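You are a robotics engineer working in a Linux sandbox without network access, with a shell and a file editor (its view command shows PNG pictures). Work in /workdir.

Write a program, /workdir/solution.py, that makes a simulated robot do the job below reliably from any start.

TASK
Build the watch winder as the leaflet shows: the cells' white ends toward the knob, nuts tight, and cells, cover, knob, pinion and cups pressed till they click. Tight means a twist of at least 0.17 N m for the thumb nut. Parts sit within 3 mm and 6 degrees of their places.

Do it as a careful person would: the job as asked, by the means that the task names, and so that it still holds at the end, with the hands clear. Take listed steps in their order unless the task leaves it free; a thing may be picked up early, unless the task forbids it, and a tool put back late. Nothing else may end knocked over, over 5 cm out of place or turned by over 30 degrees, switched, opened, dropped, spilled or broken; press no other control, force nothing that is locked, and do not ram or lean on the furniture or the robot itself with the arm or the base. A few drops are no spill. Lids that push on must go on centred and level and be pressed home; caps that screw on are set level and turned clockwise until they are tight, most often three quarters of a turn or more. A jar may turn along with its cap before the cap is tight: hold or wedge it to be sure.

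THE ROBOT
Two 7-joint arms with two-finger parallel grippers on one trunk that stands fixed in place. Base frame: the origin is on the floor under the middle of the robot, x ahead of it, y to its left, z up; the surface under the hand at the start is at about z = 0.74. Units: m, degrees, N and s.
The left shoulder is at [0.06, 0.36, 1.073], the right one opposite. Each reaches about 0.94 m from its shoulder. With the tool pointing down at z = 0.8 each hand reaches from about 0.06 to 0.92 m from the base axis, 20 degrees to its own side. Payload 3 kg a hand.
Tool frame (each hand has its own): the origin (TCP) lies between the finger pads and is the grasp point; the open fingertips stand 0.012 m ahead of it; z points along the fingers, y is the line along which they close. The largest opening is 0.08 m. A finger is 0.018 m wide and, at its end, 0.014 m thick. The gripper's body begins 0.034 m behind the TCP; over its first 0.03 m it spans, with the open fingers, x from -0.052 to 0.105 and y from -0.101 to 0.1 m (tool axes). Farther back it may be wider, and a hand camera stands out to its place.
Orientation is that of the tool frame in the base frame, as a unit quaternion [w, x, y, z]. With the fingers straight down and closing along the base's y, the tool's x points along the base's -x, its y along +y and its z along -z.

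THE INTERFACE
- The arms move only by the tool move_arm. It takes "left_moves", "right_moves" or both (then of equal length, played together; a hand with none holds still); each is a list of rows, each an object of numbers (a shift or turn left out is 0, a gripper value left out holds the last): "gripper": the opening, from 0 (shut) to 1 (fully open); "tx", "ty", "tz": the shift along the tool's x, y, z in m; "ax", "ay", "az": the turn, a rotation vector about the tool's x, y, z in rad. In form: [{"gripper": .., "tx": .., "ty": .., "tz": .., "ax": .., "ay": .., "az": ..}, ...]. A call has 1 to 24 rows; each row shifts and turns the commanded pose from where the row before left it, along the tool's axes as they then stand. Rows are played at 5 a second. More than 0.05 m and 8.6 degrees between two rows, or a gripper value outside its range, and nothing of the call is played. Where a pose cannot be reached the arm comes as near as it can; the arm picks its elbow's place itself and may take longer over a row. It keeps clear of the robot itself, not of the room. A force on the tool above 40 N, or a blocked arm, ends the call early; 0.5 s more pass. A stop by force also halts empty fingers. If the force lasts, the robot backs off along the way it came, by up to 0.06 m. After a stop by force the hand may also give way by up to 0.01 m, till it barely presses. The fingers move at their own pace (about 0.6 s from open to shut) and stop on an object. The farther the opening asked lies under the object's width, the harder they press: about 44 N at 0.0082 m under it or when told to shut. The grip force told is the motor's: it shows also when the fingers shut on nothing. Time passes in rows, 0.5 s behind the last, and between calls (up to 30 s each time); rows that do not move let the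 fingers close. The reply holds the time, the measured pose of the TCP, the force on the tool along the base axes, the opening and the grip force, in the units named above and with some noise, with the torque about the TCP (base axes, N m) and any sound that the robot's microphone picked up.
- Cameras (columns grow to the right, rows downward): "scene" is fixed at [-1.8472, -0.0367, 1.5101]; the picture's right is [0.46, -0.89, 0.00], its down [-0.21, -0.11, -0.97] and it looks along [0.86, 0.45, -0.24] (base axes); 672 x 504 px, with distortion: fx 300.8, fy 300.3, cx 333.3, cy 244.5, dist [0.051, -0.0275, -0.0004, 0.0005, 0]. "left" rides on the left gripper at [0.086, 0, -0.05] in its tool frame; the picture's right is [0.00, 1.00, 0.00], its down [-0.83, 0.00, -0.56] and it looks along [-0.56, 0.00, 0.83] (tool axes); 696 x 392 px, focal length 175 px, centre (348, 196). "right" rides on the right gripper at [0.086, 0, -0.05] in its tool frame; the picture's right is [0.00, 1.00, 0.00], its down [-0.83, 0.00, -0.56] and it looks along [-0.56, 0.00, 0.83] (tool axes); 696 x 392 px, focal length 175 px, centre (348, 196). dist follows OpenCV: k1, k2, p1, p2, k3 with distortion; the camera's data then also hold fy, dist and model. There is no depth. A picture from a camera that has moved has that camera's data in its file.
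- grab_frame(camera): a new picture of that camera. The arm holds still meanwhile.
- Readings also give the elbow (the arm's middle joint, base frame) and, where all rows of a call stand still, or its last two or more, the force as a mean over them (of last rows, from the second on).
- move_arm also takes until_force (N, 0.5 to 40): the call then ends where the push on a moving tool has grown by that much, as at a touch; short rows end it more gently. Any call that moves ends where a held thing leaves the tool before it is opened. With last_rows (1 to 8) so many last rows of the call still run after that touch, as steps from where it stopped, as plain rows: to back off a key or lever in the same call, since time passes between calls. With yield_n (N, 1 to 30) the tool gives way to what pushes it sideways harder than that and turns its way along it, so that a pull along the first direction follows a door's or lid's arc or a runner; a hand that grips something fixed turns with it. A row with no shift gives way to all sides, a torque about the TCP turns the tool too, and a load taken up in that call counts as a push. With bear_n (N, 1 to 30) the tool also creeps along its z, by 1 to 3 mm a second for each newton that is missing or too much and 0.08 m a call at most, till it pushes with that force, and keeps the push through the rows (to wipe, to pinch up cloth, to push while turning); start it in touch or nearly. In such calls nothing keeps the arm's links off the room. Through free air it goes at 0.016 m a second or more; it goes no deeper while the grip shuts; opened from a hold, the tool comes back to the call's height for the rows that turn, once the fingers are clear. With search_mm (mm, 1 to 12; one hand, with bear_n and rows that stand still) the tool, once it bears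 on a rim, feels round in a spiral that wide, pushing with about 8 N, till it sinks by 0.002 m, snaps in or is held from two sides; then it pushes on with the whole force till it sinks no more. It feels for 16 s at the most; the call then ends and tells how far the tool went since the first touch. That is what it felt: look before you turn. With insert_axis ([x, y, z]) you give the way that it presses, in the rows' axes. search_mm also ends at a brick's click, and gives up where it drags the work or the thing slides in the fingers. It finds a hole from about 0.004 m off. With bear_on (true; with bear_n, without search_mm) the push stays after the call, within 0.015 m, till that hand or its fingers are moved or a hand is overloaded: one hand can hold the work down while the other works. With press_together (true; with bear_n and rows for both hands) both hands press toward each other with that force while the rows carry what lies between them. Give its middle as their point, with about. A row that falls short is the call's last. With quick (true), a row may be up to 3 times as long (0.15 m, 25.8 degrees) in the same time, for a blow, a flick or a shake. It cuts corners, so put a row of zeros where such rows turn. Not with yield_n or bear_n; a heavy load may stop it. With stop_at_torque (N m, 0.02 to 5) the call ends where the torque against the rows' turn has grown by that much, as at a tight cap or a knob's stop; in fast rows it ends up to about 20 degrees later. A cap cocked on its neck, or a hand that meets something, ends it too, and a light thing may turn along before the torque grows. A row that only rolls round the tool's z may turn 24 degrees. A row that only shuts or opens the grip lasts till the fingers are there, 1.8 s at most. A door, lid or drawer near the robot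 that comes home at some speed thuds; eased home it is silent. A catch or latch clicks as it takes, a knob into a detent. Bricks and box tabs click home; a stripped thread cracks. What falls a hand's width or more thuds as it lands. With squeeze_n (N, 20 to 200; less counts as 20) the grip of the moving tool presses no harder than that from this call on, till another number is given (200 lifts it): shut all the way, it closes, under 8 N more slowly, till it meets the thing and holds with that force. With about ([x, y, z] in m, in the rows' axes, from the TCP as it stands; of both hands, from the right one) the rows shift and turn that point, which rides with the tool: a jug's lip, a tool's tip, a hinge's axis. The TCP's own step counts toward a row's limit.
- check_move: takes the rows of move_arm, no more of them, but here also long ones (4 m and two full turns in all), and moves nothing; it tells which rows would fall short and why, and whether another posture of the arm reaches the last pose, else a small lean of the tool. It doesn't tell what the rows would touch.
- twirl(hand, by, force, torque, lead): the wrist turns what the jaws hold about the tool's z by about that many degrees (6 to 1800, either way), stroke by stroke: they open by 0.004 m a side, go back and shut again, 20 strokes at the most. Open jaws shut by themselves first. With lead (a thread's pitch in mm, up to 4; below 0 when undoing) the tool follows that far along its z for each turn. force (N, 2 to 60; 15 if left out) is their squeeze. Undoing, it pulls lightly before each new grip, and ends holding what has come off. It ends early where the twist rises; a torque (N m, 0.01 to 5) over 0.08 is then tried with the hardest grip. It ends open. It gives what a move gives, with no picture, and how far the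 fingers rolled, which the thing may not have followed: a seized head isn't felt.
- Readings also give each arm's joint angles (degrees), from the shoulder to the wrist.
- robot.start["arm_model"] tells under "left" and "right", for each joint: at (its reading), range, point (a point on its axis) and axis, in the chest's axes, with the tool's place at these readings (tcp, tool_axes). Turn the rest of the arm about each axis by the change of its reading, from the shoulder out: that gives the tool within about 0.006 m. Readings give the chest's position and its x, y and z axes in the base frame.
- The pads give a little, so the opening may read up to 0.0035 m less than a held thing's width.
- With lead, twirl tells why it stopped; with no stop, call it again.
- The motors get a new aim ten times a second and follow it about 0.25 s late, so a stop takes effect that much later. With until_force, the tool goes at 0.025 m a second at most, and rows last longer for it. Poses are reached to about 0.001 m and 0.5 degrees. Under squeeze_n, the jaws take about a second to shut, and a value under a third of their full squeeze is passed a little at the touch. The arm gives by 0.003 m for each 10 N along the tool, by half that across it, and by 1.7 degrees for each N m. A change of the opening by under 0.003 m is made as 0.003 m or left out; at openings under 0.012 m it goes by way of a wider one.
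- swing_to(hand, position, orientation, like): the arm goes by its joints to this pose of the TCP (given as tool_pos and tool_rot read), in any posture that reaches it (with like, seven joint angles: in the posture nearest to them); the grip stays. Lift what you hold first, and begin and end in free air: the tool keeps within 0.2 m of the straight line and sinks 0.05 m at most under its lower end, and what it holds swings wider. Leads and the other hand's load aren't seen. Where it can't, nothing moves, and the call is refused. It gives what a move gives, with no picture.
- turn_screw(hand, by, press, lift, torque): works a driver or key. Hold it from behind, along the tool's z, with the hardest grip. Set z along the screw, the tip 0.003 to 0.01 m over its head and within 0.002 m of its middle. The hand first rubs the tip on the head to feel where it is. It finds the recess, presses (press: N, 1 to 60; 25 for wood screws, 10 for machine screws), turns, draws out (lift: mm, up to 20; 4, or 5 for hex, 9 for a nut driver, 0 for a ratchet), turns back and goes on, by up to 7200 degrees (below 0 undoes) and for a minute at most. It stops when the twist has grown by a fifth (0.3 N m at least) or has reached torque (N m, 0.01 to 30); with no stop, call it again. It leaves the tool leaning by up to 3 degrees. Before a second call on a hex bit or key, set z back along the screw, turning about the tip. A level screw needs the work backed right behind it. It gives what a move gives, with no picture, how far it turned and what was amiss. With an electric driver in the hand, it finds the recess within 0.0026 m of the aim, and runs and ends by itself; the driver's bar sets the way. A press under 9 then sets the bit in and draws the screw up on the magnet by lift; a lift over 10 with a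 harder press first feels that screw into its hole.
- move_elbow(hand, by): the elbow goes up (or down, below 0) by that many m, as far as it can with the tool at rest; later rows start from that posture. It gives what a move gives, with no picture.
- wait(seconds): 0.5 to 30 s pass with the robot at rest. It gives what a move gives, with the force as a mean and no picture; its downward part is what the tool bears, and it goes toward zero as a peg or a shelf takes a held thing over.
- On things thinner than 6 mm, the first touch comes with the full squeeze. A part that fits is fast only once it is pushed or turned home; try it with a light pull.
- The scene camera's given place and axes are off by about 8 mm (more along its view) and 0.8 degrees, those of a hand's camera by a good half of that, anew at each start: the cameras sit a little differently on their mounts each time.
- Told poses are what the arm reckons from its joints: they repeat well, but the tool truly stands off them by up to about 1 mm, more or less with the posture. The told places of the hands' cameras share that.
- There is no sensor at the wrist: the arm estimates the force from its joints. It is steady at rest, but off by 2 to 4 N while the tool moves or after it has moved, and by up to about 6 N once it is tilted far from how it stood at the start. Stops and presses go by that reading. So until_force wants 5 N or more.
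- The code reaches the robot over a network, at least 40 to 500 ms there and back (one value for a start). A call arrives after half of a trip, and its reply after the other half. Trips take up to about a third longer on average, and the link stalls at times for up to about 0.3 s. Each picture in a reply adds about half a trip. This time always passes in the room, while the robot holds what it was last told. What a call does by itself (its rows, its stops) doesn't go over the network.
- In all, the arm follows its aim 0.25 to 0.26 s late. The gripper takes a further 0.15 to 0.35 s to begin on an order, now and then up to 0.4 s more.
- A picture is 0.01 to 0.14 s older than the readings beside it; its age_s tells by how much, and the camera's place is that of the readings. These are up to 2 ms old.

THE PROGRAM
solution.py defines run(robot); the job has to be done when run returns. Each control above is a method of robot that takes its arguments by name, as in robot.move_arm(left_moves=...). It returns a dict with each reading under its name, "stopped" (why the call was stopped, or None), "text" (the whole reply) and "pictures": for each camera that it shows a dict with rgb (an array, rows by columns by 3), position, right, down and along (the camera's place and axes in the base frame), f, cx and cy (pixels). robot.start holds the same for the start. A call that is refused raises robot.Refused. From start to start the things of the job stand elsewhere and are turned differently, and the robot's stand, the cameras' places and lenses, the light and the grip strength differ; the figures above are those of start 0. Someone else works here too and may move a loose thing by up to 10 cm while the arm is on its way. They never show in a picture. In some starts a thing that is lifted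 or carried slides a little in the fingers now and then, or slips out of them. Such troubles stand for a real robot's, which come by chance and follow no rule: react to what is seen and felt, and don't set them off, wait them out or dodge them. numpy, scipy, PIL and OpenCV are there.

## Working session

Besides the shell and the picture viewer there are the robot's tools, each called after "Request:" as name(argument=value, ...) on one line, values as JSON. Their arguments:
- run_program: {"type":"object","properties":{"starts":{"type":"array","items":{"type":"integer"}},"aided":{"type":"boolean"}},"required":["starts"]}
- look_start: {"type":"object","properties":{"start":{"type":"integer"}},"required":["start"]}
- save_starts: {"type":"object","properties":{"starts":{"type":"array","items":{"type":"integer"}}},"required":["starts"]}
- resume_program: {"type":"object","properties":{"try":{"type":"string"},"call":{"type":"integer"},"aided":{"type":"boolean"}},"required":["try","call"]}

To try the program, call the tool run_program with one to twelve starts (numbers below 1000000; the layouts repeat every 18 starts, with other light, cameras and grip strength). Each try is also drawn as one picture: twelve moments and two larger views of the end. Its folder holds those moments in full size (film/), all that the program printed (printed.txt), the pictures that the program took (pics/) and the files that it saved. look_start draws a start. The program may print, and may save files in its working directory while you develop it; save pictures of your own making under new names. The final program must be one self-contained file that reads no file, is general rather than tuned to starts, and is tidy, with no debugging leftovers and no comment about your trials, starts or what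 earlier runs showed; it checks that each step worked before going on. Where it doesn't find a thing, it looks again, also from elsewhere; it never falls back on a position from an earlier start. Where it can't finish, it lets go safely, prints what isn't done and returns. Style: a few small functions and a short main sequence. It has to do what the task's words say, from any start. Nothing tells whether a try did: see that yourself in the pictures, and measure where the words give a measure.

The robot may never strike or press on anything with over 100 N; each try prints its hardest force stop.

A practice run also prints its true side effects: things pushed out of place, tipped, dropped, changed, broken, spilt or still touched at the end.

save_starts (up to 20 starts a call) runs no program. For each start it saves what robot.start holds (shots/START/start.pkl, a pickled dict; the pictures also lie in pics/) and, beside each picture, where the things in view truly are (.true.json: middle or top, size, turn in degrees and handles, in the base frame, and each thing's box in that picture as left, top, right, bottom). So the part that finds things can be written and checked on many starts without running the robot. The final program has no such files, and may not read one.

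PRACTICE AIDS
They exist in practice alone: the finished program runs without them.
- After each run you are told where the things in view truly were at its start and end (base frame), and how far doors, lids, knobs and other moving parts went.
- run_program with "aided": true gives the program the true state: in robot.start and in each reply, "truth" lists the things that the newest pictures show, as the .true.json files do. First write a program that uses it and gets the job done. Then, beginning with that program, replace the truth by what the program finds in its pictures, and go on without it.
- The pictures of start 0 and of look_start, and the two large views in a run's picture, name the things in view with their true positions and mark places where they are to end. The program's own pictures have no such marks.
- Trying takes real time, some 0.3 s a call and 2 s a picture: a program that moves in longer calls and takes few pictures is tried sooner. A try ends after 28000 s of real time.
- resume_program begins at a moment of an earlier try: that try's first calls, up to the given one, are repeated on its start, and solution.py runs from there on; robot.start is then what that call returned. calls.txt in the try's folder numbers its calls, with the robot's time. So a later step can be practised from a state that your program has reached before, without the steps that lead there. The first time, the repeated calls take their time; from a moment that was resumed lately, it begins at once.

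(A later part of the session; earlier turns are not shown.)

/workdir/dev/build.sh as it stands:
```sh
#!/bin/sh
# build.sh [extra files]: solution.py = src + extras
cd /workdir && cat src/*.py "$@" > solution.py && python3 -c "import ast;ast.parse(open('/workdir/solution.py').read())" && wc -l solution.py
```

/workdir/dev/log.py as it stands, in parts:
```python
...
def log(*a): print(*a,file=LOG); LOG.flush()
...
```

Request:
run_program(starts=[1000,194,195,196,197,198,199,200], aided=true)

```text
start 1000: the program ran to its end; ended at 869 s after 402 calls; force stops 0; side effects: none; picture: runs/045_start1000/film.png
truly, at the start (base frame, m): winder base middle [0.525, -0.13, 0.775], turned -90.0 degrees; motor middle [0.44, 0.158, 0.759], turned -88.0 degrees; small gear middle [0.679, 0.021, 0.747], turned 136.0 degrees; small gear middle [0.436, 0.236, 0.747], turned 153.0 degrees; large gear middle [0.563, 0.089, 0.756], turned 127.0 degrees; spacer middle [0.687, -0.107, 0.754], turned 174.0 degrees; brass bridge middle [0.357, -0.199, 0.757], turned -102.0 degrees; gold watch middle [0.544, -0.446, 0.758], turned 170.0 degrees; silver watch middle [0.548, -0.311, 0.758], turned -26.0 degrees; cell middle [0.519, 0.236, 0.747], turned -172.0 degrees; cell middle [0.486, 0.074, 0.747], turned 102.0 degrees; cell cover middle [0.632, 0.282, 0.75], turned 18.0 degrees; red pinion middle [0.413, 0.003, 0.747], turned -63.0 degrees; thumb nut middle [0.433, -0.099, 0.747], turned 167.0 degrees; watch cup middle [0.664, -0.381, 0.754], turned 113.0 degrees; thumb nut middle [0.461, -0.345, 0.747], turned -149.0 degrees
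truly, at the end (base frame, m): winder base middle [0.525, -0.13, 0.775], turned -90.0 degrees; motor middle [0.44, 0.158, 0.759], turned -88.0 degrees; small gear middle [0.679, 0.021, 0.747], turned 136.0 degrees; large gear middle [0.359, 0.24, 0.756], turned -139.0 degrees; small gear middle [0.436, 0.236, 0.747], turned 153.0 degrees; large gear middle [0.563, 0.089, 0.756], turned 127.0 degrees; spacer middle [0.687, -0.107, 0.754], turned 174.0 degrees; brass bridge middle [0.357, -0.199, 0.757], turned -102.0 degrees; gold watch middle [0.544, -0.446, 0.758], turned 170.0 degrees; silver watch middle [0.548, -0.311, 0.758], turned -26.0 degrees; cell middle [0.537, 0.121, 0.747], turned -162.0 degrees; cell middle [0.487, -0.159, 0.772], turned -90.0 degrees; cell cover middle [0.632, 0.282, 0.75], turned 18.0 degrees; red pinion middle [0.413, 0.003, 0.747], turned -63.0 degrees; thumb nut middle [0.433, -0.099, 0.747], turned 167.0 degrees; watch cup middle [0.664, -0.381, 0.754], turned 113.0 degrees
Attempt 1: the cell slipped out of the fingers.
Attempt 1: the right hand met something on its way down.
Attempt 2: the left hand met something on its way down.
Attempt 3: the right hand met something on its way down.
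Attempt 4: the left hand met something on its way down.
Attempt 5: the right hand met something on its way down.
Stopped the attempts are used up

start 194: the program ran to its end; ended at 492 s after 271 calls; force stops 1, the hardest at 40 N; side effects: none; picture: runs/045_start194/film.png
truly, at the start (base frame, m): winder base middle [0.71, 0.005, 0.775], turned -88.0 degrees; motor middle [0.607, 0.374, 0.759], turned 110.0 degrees; small gear middle [0.666, 0.502, 0.747], turned 20.0 degrees; large gear middle [0.83, 0.179, 0.756], turned 76.0 degrees; spacer middle [0.748, 0.285, 0.754], turned 83.0 degrees; small gear middle [0.814, 0.123, 0.747], turned -162.0 degrees; large gear middle [0.881, 0.052, 0.756], turned 146.0 degrees; spacer middle [0.578, 0.479, 0.754], turned 63.0 degrees; brass bridge middle [0.577, 0.044, 0.757], turned -101.0 degrees; gold watch middle [0.883, -0.165, 0.758], turned 174.0 degrees; silver watch middle [0.783, -0.214, 0.758], turned -50.0 degrees; cell middle [0.894, 0.306, 0.747], turned -121.0 degrees; cell middle [0.543, 0.354, 0.747], turned 17.0 degrees; cell cover middle [0.706, 0.374, 0.75], turned 158.0 degrees; red pinion middle [0.82, 0.31, 0.747], turned 71.0 degrees; thumb nut middle [0.734, -0.319, 0.747], turned 5.0 degrees
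truly, at the end (base frame, m): winder base middle [0.71, 0.005, 0.775], turned -88.0 degrees; motor middle [0.607, 0.374, 0.759], turned 110.0 degrees; small gear middle [0.666, 0.502, 0.747], turned 20.0 degrees; large gear middle [0.83, 0.179, 0.756], turned 76.0 degrees; spacer middle [0.748, 0.285, 0.754], turned 83.0 degrees; small gear middle [0.814, 0.123, 0.747], turned -162.0 degrees; large gear middle [0.881, 0.052, 0.756], turned 146.0 degrees; brass bridge middle [0.577, 0.044, 0.757], turned -101.0 degrees; gold watch middle [0.883, -0.165, 0.758], turned 174.0 degrees; silver watch middle [0.783, -0.214, 0.758], turned -50.0 degrees; cell middle [0.671, 0.032, 0.772], turned -88.0 degrees; cell middle [0.673, -0.026, 0.772], turned -88.0 degrees; cell cover middle [0.706, 0.374, 0.75], turned 158.0 degrees; red pinion middle [0.82, 0.31, 0.747], turned 71.0 degrees; thumb nut middle [0.734, -0.319, 0.747], turned 5.0 degrees; watch cup middle [0.936, -0.324, 0.754], turned -15.0 degrees
Attempt 1: the cell does not click.
cells done

start 195: the program ran to its end; ended at 866 s after 474 calls; force stops 0; side effects: none; picture: runs/045_start195/film.png
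truly, at the start (base frame, m): winder base middle [0.617, 0.059, 0.775], turned -5.0 degrees; motor middle [0.611, 0.173, 0.759], turned 124.0 degrees; small gear middle [0.487, 0.289, 0.747], turned 20.0 degrees; large gear middle [0.737, 0.334, 0.756], turned 151.0 degrees; spacer middle [0.727, 0.167, 0.754], turned -23.0 degrees; small gear middle [0.661, 0.244, 0.747], turned 99.0 degrees; large gear middle [0.661, 0.472, 0.756], turned 25.0 degrees; gold watch middle [0.629, -0.102, 0.758], turned -119.0 degrees; silver watch middle [0.692, -0.402, 0.758], turned 46.0 degrees; cell middle [0.686, 0.186, 0.747], turned 75.0 degrees; cell middle [0.552, 0.217, 0.747], turned -28.0 degrees; cell cover middle [0.512, 0.404, 0.75], turned 38.0 degrees; red pinion middle [0.49, 0.188, 0.747], turned 64.0 degrees; thumb nut middle [0.452, -0.26, 0.747], turned 93.0 degrees; watch cup middle [0.594, -0.476, 0.754], turned 88.0 degrees; thumb nut middle [0.451, -0.328, 0.747], turned 88.0 degrees
truly, at the end (base frame, m): winder base middle [0.615, 0.055, 0.775], turned -4.0 degrees; motor middle [0.611, 0.173, 0.759], turned 124.0 degrees; large gear middle [0.737, 0.334, 0.756], turned 151.0 degrees; spacer middle [0.727, 0.167, 0.754], turned -23.0 degrees; small gear middle [0.661, 0.244, 0.747], turned 99.0 degrees; large gear middle [0.661, 0.472, 0.756], turned 25.0 degrees; brass bridge middle [0.397, 0.001, 0.757], turned -86.0 degrees; gold watch middle [0.629, -0.102, 0.758], turned -119.0 degrees; silver watch middle [0.692, -0.402, 0.758], turned 46.0 degrees; cell middle [0.561, -0.057, 0.747], turned -151.0 degrees; cell middle [0.642, 0.015, 0.772], turned -4.0 degrees; red pinion middle [0.49, 0.188, 0.747], turned 64.0 degrees; thumb nut middle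 [0.452, -0.26, 0.747], turned 93.0 degrees; watch cup middle [0.594, -0.476, 0.754], turned 88.0 degrees; thumb nut middle [0.451, -0.328, 0.747], turned 88.0 degrees; watch cup middle [0.748, -0.103, 0.754], turned -64.0 degrees
Attempt 1: the left hand met something on its way down.
Attempt 2: the left hand met something on its way down.
Attempt 3: the cell slipped out of the fingers.
Attempt 4: the cell does not click.
Attempt 5: the cell slipped out of the fingers.
Stopped the attempts are used up

start 196: the program ran to its end; ended at 645 s after 381 calls; force stops 0; side effects: none; picture: runs/045_start196/film.png
truly, at the start (base frame, m): winder base middle [0.51, -0.115, 0.775], turned 92.0 degrees; motor middle [0.608, 0.137, 0.759], turned -22.0 degrees; large gear middle [0.631, 0.353, 0.756], turned -141.0 degrees; spacer middle [0.493, 0.48, 0.754], turned 82.0 degrees; large gear middle [0.625, 0.239, 0.756], turned 171.0 degrees; gold watch middle [0.586, -0.299, 0.758], turned 24.0 degrees; silver watch middle [0.636, -0.096, 0.758], turned -66.0 degrees; cell middle [0.474, 0.386, 0.747], turned -32.0 degrees; cell middle [0.462, 0.166, 0.747], turned 34.0 degrees; cell cover middle [0.506, 0.286, 0.75], turned -97.0 degrees; watch cup middle [0.44, -0.439, 0.754], turned 83.0 degrees; thumb nut middle [0.53, -0.418, 0.747], turned 136.0 degrees; speed knob middle [0.686, -0.361, 0.748], turned -25.0 degrees; leaflet middle [0.805, -0.032, 0.873], turned -93.0 degrees; bridge rest middle [0.374, -0.053, 0.747], turned -74.0 degrees
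truly, at the end (base frame, m): winder base middle [0.51, -0.133, 0.775], turned 82.0 degrees; motor middle [0.608, 0.137, 0.759], turned -22.0 degrees; large gear middle [0.631, 0.353, 0.756], turned -141.0 degrees; small gear middle [0.331, 0.106, 0.747], turned 28.0 degrees; large gear middle [0.625, 0.239, 0.756], turned 171.0 degrees; brass bridge middle [0.374, -0.053, 0.757], turned -74.0 degrees; gold watch middle [0.586, -0.299, 0.758], turned 24.0 degrees; silver watch middle [0.637, -0.094, 0.758], turned -64.0 degrees; cell middle [0.543, -0.167, 0.772], turned 82.0 degrees; cell middle [0.552, -0.11, 0.772], turned 82.0 degrees; cell cover middle [0.506, 0.286, 0.75], turned -97.0 degrees; thumb nut middle [0.334, -0.234, 0.747], turned -1.0 degrees; watch cup middle [0.44, -0.439, 0.754], turned 83.0 degrees; thumb nut middle [0.53, -0.418, 0.747], turned 136.0 degrees; watch cup middle [0.31, -0.307, 0.754], turned 48.0 degrees; speed knob middle [0.686, -0.361, 0.748], turned -25.0 degrees
Attempt 1: the cell does not click.
Attempt 1: the cell slipped out of the fingers.
cells done

start 197: the program ran to its end; ended at 452 s after 242 calls; force stops 0; side effects: none; picture: runs/045_start197/film.png
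truly, at the start (base frame, m): winder base middle [0.787, -0.193, 0.775], turned -80.0 degrees; motor middle [0.924, 0.169, 0.759], turned -122.0 degrees; small gear middle [0.622, -0.095, 0.747], turned -120.0 degrees; large gear middle [0.835, 0.107, 0.756], turned 41.0 degrees; spacer middle [0.669, 0.201, 0.754], turned -39.0 degrees; small gear middle [0.701, 0.107, 0.747], turned 66.0 degrees; large gear middle [0.577, 0.261, 0.756], turned -73.0 degrees; spacer middle [0.619, 0.184, 0.754], turned 25.0 degrees; brass bridge middle [0.53, -0.113, 0.757], turned -90.0 degrees; gold watch middle [0.553, -0.524, 0.758], turned -42.0 degrees; silver watch middle [0.785, -0.545, 0.758], turned -177.0 degrees; cell middle [0.528, 0.206, 0.747], turned 7.0 degrees; cell middle [0.708, -0.003, 0.747], turned -11.0 degrees; cell cover middle [0.744, 0.303, 0.75], turned 46.0 degrees; red pinion middle [0.493, 0.281, 0.747], turned -10.0 degrees; thumb nut middle [0.583, -0.31, 0.747], turned 170.0 degrees
truly, at the end (base frame, m): winder base middle [0.785, -0.193, 0.775], turned -81.0 degrees; motor middle [0.924, 0.169, 0.759], turned -122.0 degrees; small gear middle [0.622, -0.095, 0.747], turned -120.0 degrees; large gear middle [0.835, 0.107, 0.756], turned 41.0 degrees; spacer middle [0.669, 0.201, 0.754], turned -39.0 degrees; small gear middle [0.701, 0.107, 0.747], turned 66.0 degrees; large gear middle [0.577, 0.261, 0.756], turned -73.0 degrees; spacer middle [0.619, 0.184, 0.754], turned 25.0 degrees; brass bridge middle [0.53, -0.113, 0.757], turned -90.0 degrees; gold watch middle [0.553, -0.524, 0.758], turned -42.0 degrees; silver watch middle [0.785, -0.545, 0.758], turned -177.0 degrees; cell middle [0.743, -0.171, 0.772], turned -81.0 degrees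; cell middle [0.752, -0.228, 0.772], turned -81.0 degrees; cell cover middle [0.744, 0.303, 0.75], turned 46.0 degrees; red pinion middle [0.493, 0.281, 0.747], turned -10.0 degrees; thumb nut middle [0.583, -0.31, 0.747], turned 170.0 degrees
Attempt 1: the cell does not click.
cells done

start 198: the program ran to its end; ended at 608 s after 363 calls; force stops 0; side effects: none; picture: runs/045_start198/film.png
truly, at the start (base frame, m): winder base middle [0.734, -0.091, 0.775], turned -3.0 degrees; motor middle [0.567, 0.404, 0.759], turned -148.0 degrees; small gear middle [0.799, 0.18, 0.747], turned 75.0 degrees; large gear middle [0.615, 0.145, 0.756], turned 5.0 degrees; spacer middle [0.665, 0.271, 0.754], turned 48.0 degrees; small gear middle [0.484, 0.216, 0.747], turned 93.0 degrees; large gear middle [0.861, 0.377, 0.756], turned -44.0 degrees; spacer middle [0.596, 0.209, 0.754], turned -27.0 degrees; brass bridge middle [0.523, -0.037, 0.757], turned -89.0 degrees; gold watch middle [0.724, -0.332, 0.758], turned -140.0 degrees; silver watch middle [0.789, -0.219, 0.758], turned -177.0 degrees; cell middle [0.784, 0.375, 0.747], turned -129.0 degrees; cell middle [0.735, 0.135, 0.747], turned -7.0 degrees; cell cover middle [0.494, 0.376, 0.75], turned 111.0 degrees; red pinion middle [0.725, 0.202, 0.747], turned -119.0 degrees; thumb nut middle [0.831, -0.282, 0.747], turned -54.0 degrees
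truly, at the end (base frame, m): winder base middle [0.685, -0.111, 0.775], turned -3.0 degrees; small gear middle [0.799, 0.18, 0.747], turned 75.0 degrees; large gear middle [0.615, 0.145, 0.756], turned 5.0 degrees; spacer middle [0.665, 0.271, 0.754], turned 48.0 degrees; small gear middle [0.484, 0.216, 0.747], turned 93.0 degrees; large gear middle [0.861, 0.377, 0.756], turned -44.0 degrees; spacer middle [0.596, 0.209, 0.754], turned -27.0 degrees; brass bridge middle [0.523, -0.037, 0.757], turned -89.0 degrees; gold watch middle [0.724, -0.332, 0.758], turned -140.0 degrees; silver watch middle [0.789, -0.219, 0.758], turned -177.0 degrees; cell middle [0.654, -0.147, 0.772], turned -3.0 degrees; cell middle [0.712, -0.151, 0.772], turned -3.0 degrees; cell cover middle [0.494, 0.376, 0.75], turned 111.0 degrees; red pinion middle [0.725, 0.202, 0.747], turned -119.0 degrees; thumb nut middle [0.831, -0.282, 0.747], turned -54.0 degrees; watch cup middle [0.587, -0.224, 0.754], turned -180.0 degrees
Attempt 1: the cell does not click.
Attempt 2: the cell slipped out of the fingers.
cells done

start 199: the program ran to its end; ended at 478 s after 273 calls; force stops 0; side effects: none; picture: runs/045_start199/film.png
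truly, at the start (base frame, m): winder base middle [0.656, -0.024, 0.775], turned -98.0 degrees; motor middle [0.596, 0.284, 0.759], turned -85.0 degrees; small gear middle [0.616, 0.157, 0.747], turned 136.0 degrees; large gear middle [0.81, 0.112, 0.756], turned 15.0 degrees; spacer middle [0.477, 0.098, 0.754], turned 154.0 degrees; small gear middle [0.576, 0.416, 0.747], turned 31.0 degrees; large gear middle [0.512, 0.41, 0.756], turned 129.0 degrees; spacer middle [0.755, 0.121, 0.754], turned -95.0 degrees; brass bridge middle [0.535, -0.03, 0.757], turned -90.0 degrees; gold watch middle [0.807, -0.05, 0.758], turned 118.0 degrees; silver watch middle [0.792, -0.252, 0.758], turned -68.0 degrees; cell middle [0.679, 0.382, 0.747], turned 10.0 degrees; cell middle [0.54, 0.327, 0.747], turned -11.0 degrees; cell cover middle [0.706, 0.22, 0.75], turned -73.0 degrees; red pinion middle [0.649, 0.278, 0.747], turned 163.0 degrees; thumb nut middle [0.831, -0.122, 0.747], turned -52.0 degrees
truly, at the end (base frame, m): winder base middle [0.656, -0.025, 0.775], turned -98.0 degrees; motor middle [0.596, 0.284, 0.759], turned -85.0 degrees; small gear middle [0.616, 0.157, 0.747], turned 136.0 degrees; large gear middle [0.81, 0.112, 0.756], turned 15.0 degrees; spacer middle [0.477, 0.098, 0.754], turned 154.0 degrees; small gear middle [0.576, 0.416, 0.747], turned 31.0 degrees; large gear middle [0.512, 0.41, 0.756], turned 129.0 degrees; spacer middle [0.755, 0.121, 0.754], turned -95.0 degrees; brass bridge middle [0.535, -0.03, 0.757], turned -90.0 degrees; gold watch middle [0.807, -0.05, 0.758], turned 118.0 degrees; silver watch middle [0.792, -0.252, 0.758], turned -68.0 degrees; cell middle [0.615, -0.048, 0.772], turned -98.0 degrees; cell middle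 [0.622, 0.009, 0.772], turned -98.0 degrees; cell cover middle [0.706, 0.22, 0.75], turned -73.0 degrees; red pinion middle [0.649, 0.278, 0.747], turned 163.0 degrees; thumb nut middle [0.831, -0.122, 0.747], turned -52.0 degrees
Attempt 1: the cell does not click.
cells done

start 200: the program ran to its end; ended at 489 s after 274 calls; force stops 0; side effects: none; picture: runs/045_start200/film.png
truly, at the start (base frame, m): winder base middle [0.612, -0.042, 0.775], turned -84.0 degrees; motor middle [0.438, 0.026, 0.759], turned -161.0 degrees; small gear middle [0.673, 0.229, 0.747], turned 69.0 degrees; large gear middle [0.758, 0.018, 0.756], turned -153.0 degrees; spacer middle [0.496, 0.406, 0.754], turned 119.0 degrees; small gear middle [0.663, 0.472, 0.747], turned 89.0 degrees; large gear middle [0.448, 0.282, 0.756], turned 53.0 degrees; spacer middle [0.629, 0.338, 0.754], turned -25.0 degrees; brass bridge middle [0.5, -0.075, 0.757], turned -88.0 degrees; gold watch middle [0.664, -0.227, 0.758], turned -22.0 degrees; silver watch middle [0.497, -0.269, 0.758], turned -152.0 degrees; cell middle [0.662, 0.291, 0.747], turned 34.0 degrees; cell middle [0.436, 0.067, 0.747], turned 0.0 degrees; cell cover middle [0.745, 0.234, 0.75], turned 84.0 degrees; red pinion middle [0.583, 0.139, 0.747], turned -163.0 degrees; thumb nut middle [0.593, -0.3, 0.747], turned 145.0 degrees
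truly, at the end (base frame, m): winder base middle [0.612, -0.042, 0.775], turned -84.0 degrees; motor middle [0.438, 0.026, 0.759], turned -161.0 degrees; small gear middle [0.673, 0.229, 0.747], turned 69.0 degrees; large gear middle [0.758, 0.018, 0.756], turned -153.0 degrees; small gear middle [0.663, 0.472, 0.747], turned 89.0 degrees; large gear middle [0.448, 0.282, 0.756], turned 53.0 degrees; spacer middle [0.629, 0.338, 0.754], turned -25.0 degrees; brass bridge middle [0.5, -0.075, 0.757], turned -88.0 degrees; gold watch middle [0.664, -0.227, 0.758], turned -22.0 degrees; silver watch middle [0.497, -0.269, 0.758], turned -152.0 degrees; cell middle [0.577, -0.074, 0.772], turned -85.0 degrees; cell middle [0.572, -0.017, 0.772], turned -85.0 degrees; cell cover middle [0.745, 0.234, 0.75], turned 84.0 degrees; red pinion middle [0.583, 0.139, 0.747], turned -163.0 degrees; thumb nut middle [0.593, -0.3, 0.747], turned 145.0 degrees; watch cup middle [0.563, -0.509, 0.754], turned 109.0 degrees
Attempt 1: the cell does not click.
cells done
```

```bash
cd /workdir; for s in 1000 195; do echo == $s; grep -vE '^\s+#' runs/045_start$s/log.txt | grep -vE "stock|mount" | cut -c1-190 | head -70; done
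```

```text
== 1000
FIT 0 cell call 50 clock 102 real 130
 approach cell left [ 519.8  235.7  740.     0.     0.  -172.6] lean 0 strain [0.74 0.29 0.   0.27 0.  ]
  there True cell [ 518.9  235.6  740.     0.     0.  -172.4] agree 0.89 true [-0.2 -0.4  0. ] h 14 dyaw 0 tilt 0
  hold agree 0.84 [ 1.3 -0.  -1.2] [-0.   0.7  0.1] true [-0.1  0.  -0.2] h 15 dyaw 0 tilt 3
  !fit: the cell slipped out of the fingers
  base moved 0.4 [ 524.7 -130.5  -90. ] agree 0.86 true [-0.5  0.3  0. ] h 70 dyaw -0 tilt 0
 INSPECT 98 109 cell [514.1 170.7] -> cell [ 538.   121.7  740.     0.     0.  -162.1] true [-0.1 -0.2 -1. ] h 16 dyaw -1 tilt 83
FIT 0 cell call 109 clock 239 real 219
 RELOCATE cell [  0.   0.  13. 180.   0.  -0.] w 14
 approach cell left [485.3  73.5 740.    0.    0.  102. ] lean 0 strain [0.01 0.22 0.   0.12 0.  ]
  there True cell [486.   73.1 740.    0.    0.  101.9] agree 0.90 true [ 0.8 -0.2  0. ] h 14 dyaw 0 tilt 0
  hold agree 0.88 [ 1.6 -0.2 -1.7] [0.1 1.  0. ] true [ 1.6 -0.2  0.1] h 14 dyaw 1 tilt 0
 set_down cell [480.  65. 740.   0.   0. 120.]
 approach cell right [480.  65. 740.   0.   0. 120.] lean 0 strain [0.99 0.05 0.   0.22 0.25]
  there True cell [482.1  65.4 740.    0.    0.  119.3] agree 0.96 true [ 0.6 -0.2 -1. ] h 17 dyaw 1 tilt 13
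  hold agree 0.89 [ 1.7  0.5 -1.8] [-0.3  1.  -0.1] true [ 0.7  0.1 -1.1] h 17 dyaw 1 tilt 11
  base moved 1.1 [ 525.  -129.4  -90. ] agree 0.79 true [0.6 0.  0. ] h 70 dyaw 0 tilt 0
  hold agree 0.72 [ 0.4  0.1 -1.4] [-0.4 -3.4  0.3] true [ 1.4 -0.6 -0.9] h 16 dyaw -0 tilt 11
  base moved 0.7 [ 525.  -130.2  -90. ] agree 0.73 true [-0.2  0.   0. ] h 70 dyaw -0 tilt 0
  press() h 5.7 off [0.  1.3] click False
  press(24,) h -0.2 off [0.6 0.5] click True
FIT 1 cell call 161 clock 334 real 294
 RELOCATE cell [  0.   0.  13. 180.   0.  90.] w 49
 approach cell right [ 538.7  122.4  740.     0.     0.  -162.3] lean 0 strain [0.12 0.   0.   0.56 0.47]
 X10 FLIP
  there False cell [549.1 127.1 740.    0.    0.   17.6] agree 0.66 true [-12.1  -1.5  -1. ] h 16 dyaw 179 tilt 83
 RELOCATE cell [  0.   0.  13. 180.   0. -90.] w 49
 approach cell right [549.1 127.1 740.    0.    0.   17.6] lean 0 strain [0.12 0.   0.   0.6  0.49]
  there True cell [549.1 126.8 740.    0.    0.   17.3] agree 0.64 true [-12.   -1.3  -1. ] h 16 dyaw 180 tilt 83
  !relocate: the right hand met something on its way down
  !fit: the right hand met something on its way down
  base moved 0.5 [ 524.8 -130.6  -89.9] agree 0.87 true [-0.6  0.2  0. ] h 70 dyaw -0 tilt 0
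 INSPECT 204 215 cell [549.1 126.8] -> cell [ 538.   121.4  740.     0.     0.  -162.4] true [-0.2 -0.6 -1. ] h 16 dyaw -1 tilt 79
FIT 1 cell call 215 clock 458 real 383
 RELOCATE cell [  0.   0.  13. 180.   0. -90.] w 49
 approach cell left [ 538.   121.4  740.     0.     0.  -162.4] lean 0 strain [0.01 0.18 0.   0.04 0.  ]
 X10 FLIP
  there False cell [549.7 124.8 740.    0.    0.   17.7] agree 0.72 true [-12.    0.9  -1. ] h 16 dyaw 179 tilt 79
 RELOCATE cell [  0.   0.  13. 180.   0.  90.] w 49
 approach cell left [549.7 124.8 740.    0.    0.   17.7] lean 0 strain [0.01 0.16 0.   0.   0.  ]
  there True cell [549.4 124.7 740.    0.    0.   18. ] agree 0.70 true [-11.7   0.9  -1. ] h 16 dyaw 179 tilt 79
  !relocate: the left hand met something on its way down
  !fit: the left hand met something on its way down
  base moved 0.2 [ 524.7 -130.5  -89.9] agree 0.88 true [-0.5  0.3  0. ] h 70 dyaw -0 tilt 0
 INSPECT 258 269 cell [549.4 124.7] -> cell [ 537.6  121.6  740.     0.     0.  -162.6] true [ 0.4 -0.5 -1. ] h 16 dyaw -0 tilt 79
FIT 1 cell call 269 clock 573 real 455
 RELOCATE cell [  0.   0.  13. 180.   0. -90.] w 49
 approach cell left [ 537.6  121.6  740.     0.     0.  -162.6] lean 0 strain [0.01 0.18 0.   0.04 0.  ]
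 X10 FLIP
  there False cell [549.3 124.6 740.    0.    0.   17.9] agree 0.73 true [-12.5   1.2  -1. ] h 16 dyaw 179 tilt 79
 RELOCATE cell [   0.    0.   16. -180.  -30.  -90.] w 49
 approach cell right [549.3 124.6 740.    0.    0.   17.9] lean 30 strain [0.22 0.   0.59 0.83 0.48]
  there True cell [549.2 125.4 740.    0.    0.   17.5] agree 0.74 true [-12.6   0.4  -1. ] h 16 dyaw 180 tilt 79
  !relocate: the right hand met something on its way down
  !fit: the right hand met something on its way down
  base moved 0.2 [ 524.7 -130.7  -89.9] agree 0.88 true [-0.7  0.3  0. ] h 70 dyaw -0 tilt 0
 INSPECT 316 327 cell [549.2 125.4] -> cell [ 537.6  121.5  740.     0.     0.  -162.4] true [ 0.7  0.3 -1. ] h 16 dyaw 0 tilt 79
FIT 1 cell call 327 clock 701 real 540
 RELOCATE cell [  0.   0.  13. 180.   0. -90.] w 49
 approach cell left [ 537.6  121.5  740.     0.     0.  -162.4] lean 0 strain [0.01 0.18 0.   0.04 0.  ]
 X10 FLIP
  there False cell [548.7 124.9 740.    0.    0.   18. ] agree 0.67 true [-12.3  -0.1  -1. ] h 16 dyaw 180 tilt 79
 RELOCATE cell [  0.   0.  16. 180.  30.  90.] w 49
 approach cell left [548.7 124.9 740.    0.    0.   18. ] lean 30 strain [0.11 0.64 0.   0.2  0.  ]
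  there True cell [549.2 124.9 740.    0.    0.   18. ] agree 0.71 true [-12.8   0.1  -1. ] h 16 dyaw 180 tilt 79
  !relocate: the left hand met something on its way down
  !fit: the left hand met something on its way down
  straighten left
  base moved 0.1 [ 524.7 -130.8  -89.9] agree 0.88 true [-0.8  0.3  0. ] h 70 dyaw -0 tilt 0
 INSPECT 373 384 cell [549.2 124.9] -> cell [ 537.2  121.1  740.     0.     0.  -162.5] true [ 0.2  0.1 -1. ] h 16 dyaw 0 tilt 79
== 195
FIT 0 cell call 56 clock 90 real 130
 approach cell left [552.  217.5 740.    0.    0.  -27.5] lean 0 strain [0.22 0.22 0.   0.12 0.  ]
  there True cell [552.4 216.8 740.    0.    0.  -27.8] agree 0.96 true [-0.4  0.   0. ] h 14 dyaw -0 tilt 0
  hold agree 0.87 [ 0.6  0.1 -1.9] [-0.2  0.6 -0. ] true [ 0.4  0.3 -0.3] h 16 dyaw -0 tilt 9
  base moved 0.3 [616.5  59.   -5. ] agree 0.97 true [0.5 0.  0. ] h 70 dyaw 0 tilt 0
  hold agree 0.73 [ 0.8 -0.  -0.5] [-0.6 -0.5 -0.2] true [-0.1  0.6 -1.5] h 17 dyaw 0 tilt 10
  base moved 0.1 [616.4  58.9  -5. ] agree 0.99 true [0.6 0.1 0. ] h 70 dyaw 0 tilt 0
  press() h 5.4 off [-0.2 -0.4] click False
  press(24,) h -0.1 off [ 0.  -0.2] click True
FIT 1 cell call 86 clock 152 real 173
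 RELOCATE cell [  0.   0.  13. 180.   0.  90.] w 49
 approach cell left [687.5 184.4 740.    0.    0.   75.9] lean 0 strain [0.31 0.   0.   0.44 0.  ]
 X10 FLIP
  there False cell [ 683.5  173.5  740.     0.     0.  -106.5] agree 0.75 true [-12.7  -1.1   0. ] h 14 dyaw -178 tilt 0
 RELOCATE cell [  -0.    0.   15. -180.  -10.   79.] w 51
 approach cell left [ 683.5  173.5  740.     0.     0.  -106.5] lean 10 strain [0.99 0.22 0.   0.31 0.  ]
  there True cell [ 682.4  173.   740.     0.     0.  -105.2] agree 0.77 true [-13.4   0.    0. ] h 14 dyaw -180 tilt 0
  !relocate: the left hand met something on its way down
  !fit: the left hand met something on its way down
  base moved 0.2 [616.3  59.1  -4.9] agree 0.79 true [ 0.8 -0.   0. ] h 70 dyaw -0 tilt 0
 INSPECT 132 143 cell [682.4 173. ] -> cell [687.7 184.2 740.    0.    0.   74. ] true [ 0.8 -0.1 -1. ] h 16 dyaw -0 tilt 11
FIT 1 cell call 143 clock 263 real 252
 RELOCATE cell [   0.    1.   15. -178.    4.   93.] w 50
 approach cell left [687.7 184.2 740.    0.    0.   74. ] lean 4 strain [0.33 0.04 0.   0.39 0.  ]
 X10 FLIP
  there False cell [ 684.6  172.6  740.     0.     0.  -106.1] agree 0.76 true [-12.8  -0.1  -1. ] h 16 dyaw -180 tilt 11
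 RELOCATE cell [  -0.   -2.   15.  180.    4. -107.] w 51
 approach cell left [ 684.6  172.6  740.     0.     0.  -106.1] lean 5 strain [0.2  0.06 0.   0.38 0.  ]
  there True cell [ 684.9  172.5  740.     0.     0.  -105.7] agree 0.80 true [-12.8  -0.4  -1. ] h 16 dyaw 180 tilt 11
  !relocate: the left hand met something on its way down
  !fit: the left hand met something on its way down
  base moved 0.1 [616.2  59.   -5. ] agree 0.73 true [0.8 0.  0. ] h 70 dyaw -0 tilt 0
 INSPECT 191 202 cell [684.9 172.5] -> cell [687.7 184.3 740.    0.    0.   74.4] true [ 0.7 -0.1 -1. ] h 16 dyaw 1 tilt 11
FIT 1 cell call 202 clock 370 real 339
 RELOCATE cell [  -0.   -1.   14. -180.    2.   91.] w 49
 approach cell left [687.7 184.3 740.    0.    0.   74.4] lean 2 strain [0.31 0.   0.   0.42 0.  ]
 X10 FLIP
  there False cell [ 684.5  173.2  740.     0.     0.  -105.5] agree 0.73 true [-12.3   0.3  -1. ] h 16 dyaw -179 tilt 11
 RELOCATE cell [  -2.   -0.   16.  178.  -32. -178.] w 14
 approach cell left [ 684.5  173.2  740.     0.     0.  -105.5] lean 32 strain [0.38 0.   0.01 0.5  0.  ]
  there False cell [ 687.6  184.   740.     0.     0.  -105.7] agree 0.80 true [-1.   0.1 -1. ] h 16 dyaw -179 tilt 11
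 RELOCATE cell [ -0.  -0.  14. 179.  -6.  99.] w 50
 approach cell left [ 687.6  184.   740.     0.     0.  -105.7] lean 7 strain [0.85 0.12 0.   0.35 0.  ]
  there True cell [ 686.9  184.2  740.     0.     0.  -106. ] agree 0.69 true [-1.1  0.9 -1. ] h 16 dyaw -179 tilt 11
  !relocate: the cell slipped out of the fingers
  !fit: the cell slipped out of the fingers
  straighten left
  straighten right
  base moved 0.1 [616.1  59.1  -4.9] agree 0.68 true [ 0.9 -0.   0. ] h 70 dyaw -0 tilt 0
 INSPECT 273 284 cell [686.8 184.8] -> cell [687.7 183.  740.    0.    0.   79. ] true [ 1.1 -0.1 -1. ] h 17 dyaw -0 tilt 12
FIT 1 cell call 284 clock 516 real 436
 RELOCATE cell [  0.  -0.  15. 178. -12. -83.] w 50
 approach cell left [687.7 183.  740.    0.    0.   79. ] lean 12 strain [0.85 0.27 0.   0.29 0.  ]
  straighten left
 X10 FLIP
  there False cell [ 684.7  171.2  740.     0.     0.  -100.8] agree 0.61 true [-13.2   0.9  -1. ] h 17 dyaw 180 tilt 12
 RELOCATE cell [   5.   -0.   16.  178.  -26. -177.] w 14
 approach cell left [ 684.7  171.2  740.     0.     0.  -100.8] lean 26 strain [0.32 0.   0.08 0.51 0.  ]
  there True cell [ 685.3  170.7  740.     0.     0.  -100.4] agree 0.68 true [-13.6   0.2  -1. ] h 17 dyaw 179 tilt 12
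  hold agree 0.62 [ 0.5 -0.2  0.7] [ 1.4  0.2 -2.2] true [-13.8  -1.1  -1.2] h 17 dyaw -177 tilt 10
  SLID 1.5
 set_down cell [735. 230. 740.   0.   0. 180.]
 approach cell left [735. 230. 740.   0.   0. 180.] lean 0 strain [0.37 0.   0.   0.59 0.  ]
  there False cell [ 749.3  230.5  740.     0.     0.  -177.6] agree 0.83 true [-0.7 -0.4 -2. ] h 18 dyaw -179 tilt 15
 approach cell left [ 749.3  230.5  740.     0.     0.  -177.6] lean 0 strain [0.38 0.   0.   0.65 0.  ]
  there True cell [ 749.5  230.1  740.     0.     0.  -178.1] agree 0.76 true [-0.6 -0.9 -2. ] h 18 dyaw -179 tilt 15
  hold agree 0.69 [-0.5 -0.   0.1] [-0.6 -1.3  0.4] true [ 0.3 -0.3 -1.3] h 17 dyaw -180 tilt 12
  base moved 0.8 [616.9  58.9  -5.1] agree 0.93 true [0.1 0.1 0. ] h 70 dyaw 0 tilt 0
  hold agree 0.42 [ 2.7  0.1 -0.5] [ 0.  -2.4 -0.2] true [-0.3  0.2 -6.2] h 18 dyaw -180 tilt 11
  SLID 3.4
```

```bash
cd /workdir; grep -vE '^\s+#' runs/045_start195/log.txt | grep -vE "stock|mount" | cut -c1-190 | tail -n +71; echo; python3 - <<'E'
import glob,re,collections
C=collections.Counter()
for f in sorted(glob.glob('/workdir/runs/03[589]_*/log.txt')+glob.glob('/workdir/runs/04[0-3]_*/log.txt')):
    cur=None
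    for l in open(f):
        m=re.match(r' RELOCATE cell .* w (\d+)',l)
        if m: cur='ends' if int(m[1])>30 else 'sides'; continue
        if cur:
            if 'there False' in l: C[cur,'moved']+=1; cur=None
            elif l.startswith('  !relocate'): C[cur,l.strip()]+=1; cur=None
            elif l.startswith(' set_down'): st=1; C[cur,'lifted']+=1
            elif l.startswith('  press'): cur=None
for k in sorted(C): print(k,C[k])
E
grep -h "POLARITY" runs/045*/log.txt | wc -l
```

```text
  base moved 0.3 [616.5  59.   -5. ] agree 0.90 true [0.5 0.1 0. ] h 70 dyaw 0 tilt 0
  press() h 6.8 off [0.5 0.1] click False
  press(24,) h 0.2 off [-0.1 -0.7] click False
  press(6,) h 0.3 off [ 0.6 -0.3] click False
  press(26,) h 0.2 off [0.5 0.2] click False
  press(33,) h 0.2 off [ 0.5 -0.1] click False
  !fit: the cell does not click
  straighten left
  base moved 0.1 [616.5  59.   -4.9] agree 0.77 true [0.5 0.1 0. ] h 70 dyaw -0 tilt 0
 INSPECT 398 409 cell [584.3  23.7] -> cell [584.9  23.3 765.9  -0.   -0.1 174.8] true [ 1.  -0.6 -1.9] h 16 dyaw 0 tilt 11
FIT 1 cell call 409 clock 732 real 599
 RELOCATE cell [   1.    0.   15. -178.   -1. -178.] w 15
 approach cell left [584.9  23.3 765.9  -0.   -0.1 174.8] lean 2 strain [0.7  0.   0.01 0.31 0.  ]
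  straighten left
  there True cell [585.   22.5 765.9  -0.   -0.1 174.5] agree 0.75 true [ 1.1 -1.4 -1.9] h 16 dyaw 1 tilt 11
  hold agree 0.37 [-0.7  0.6 -0.4] [-0.1  6.1  3.4] true [-0.6  1.6  3. ] h 17 dyaw 3 tilt 10
 set_down cell [ 555.  -55.  740.    0.    0. -150.]
 INSPECT 436 449 cell [555. -55.] -> cell [ 555.6  -54.4  740.     0.     0.  -147.8] true [-0.   0.7 -1. ] h 16 dyaw 1 tilt 11
 approach cell right [ 555.6  -54.4  740.     0.     0.  -147.8] lean 0 strain [0.29 0.08 0.   0.16 0.  ]
  straighten right
  there True cell [ 556.1  -54.   740.     0.     0.  -147.3] agree 0.90 true [ 0.7  0.8 -1. ] h 16 dyaw 0 tilt 11
  hold agree 0.86 [ 2.3  0.4 -1.6] [ 0.8  1.7 -0.1] true [ 0.5  0.  -1.6] h 16 dyaw 0 tilt 11
  !fit: the cell slipped out of the fingers

('ends', '!relocate: the cell slipped out of the fingers') 1
('ends', 'lifted') 22
('ends', 'moved') 17
('sides', '!relocate: the cell slipped out of the fingers') 1
('sides', 'lifted') 37
('sides', 'moved') 12
1
```

```bash
cd /workdir; dev/build.sh dev/log.py; awk 'length>120' src/*.py; cp -r src /tmp/src_046
```

```text
1898 solution.py
```

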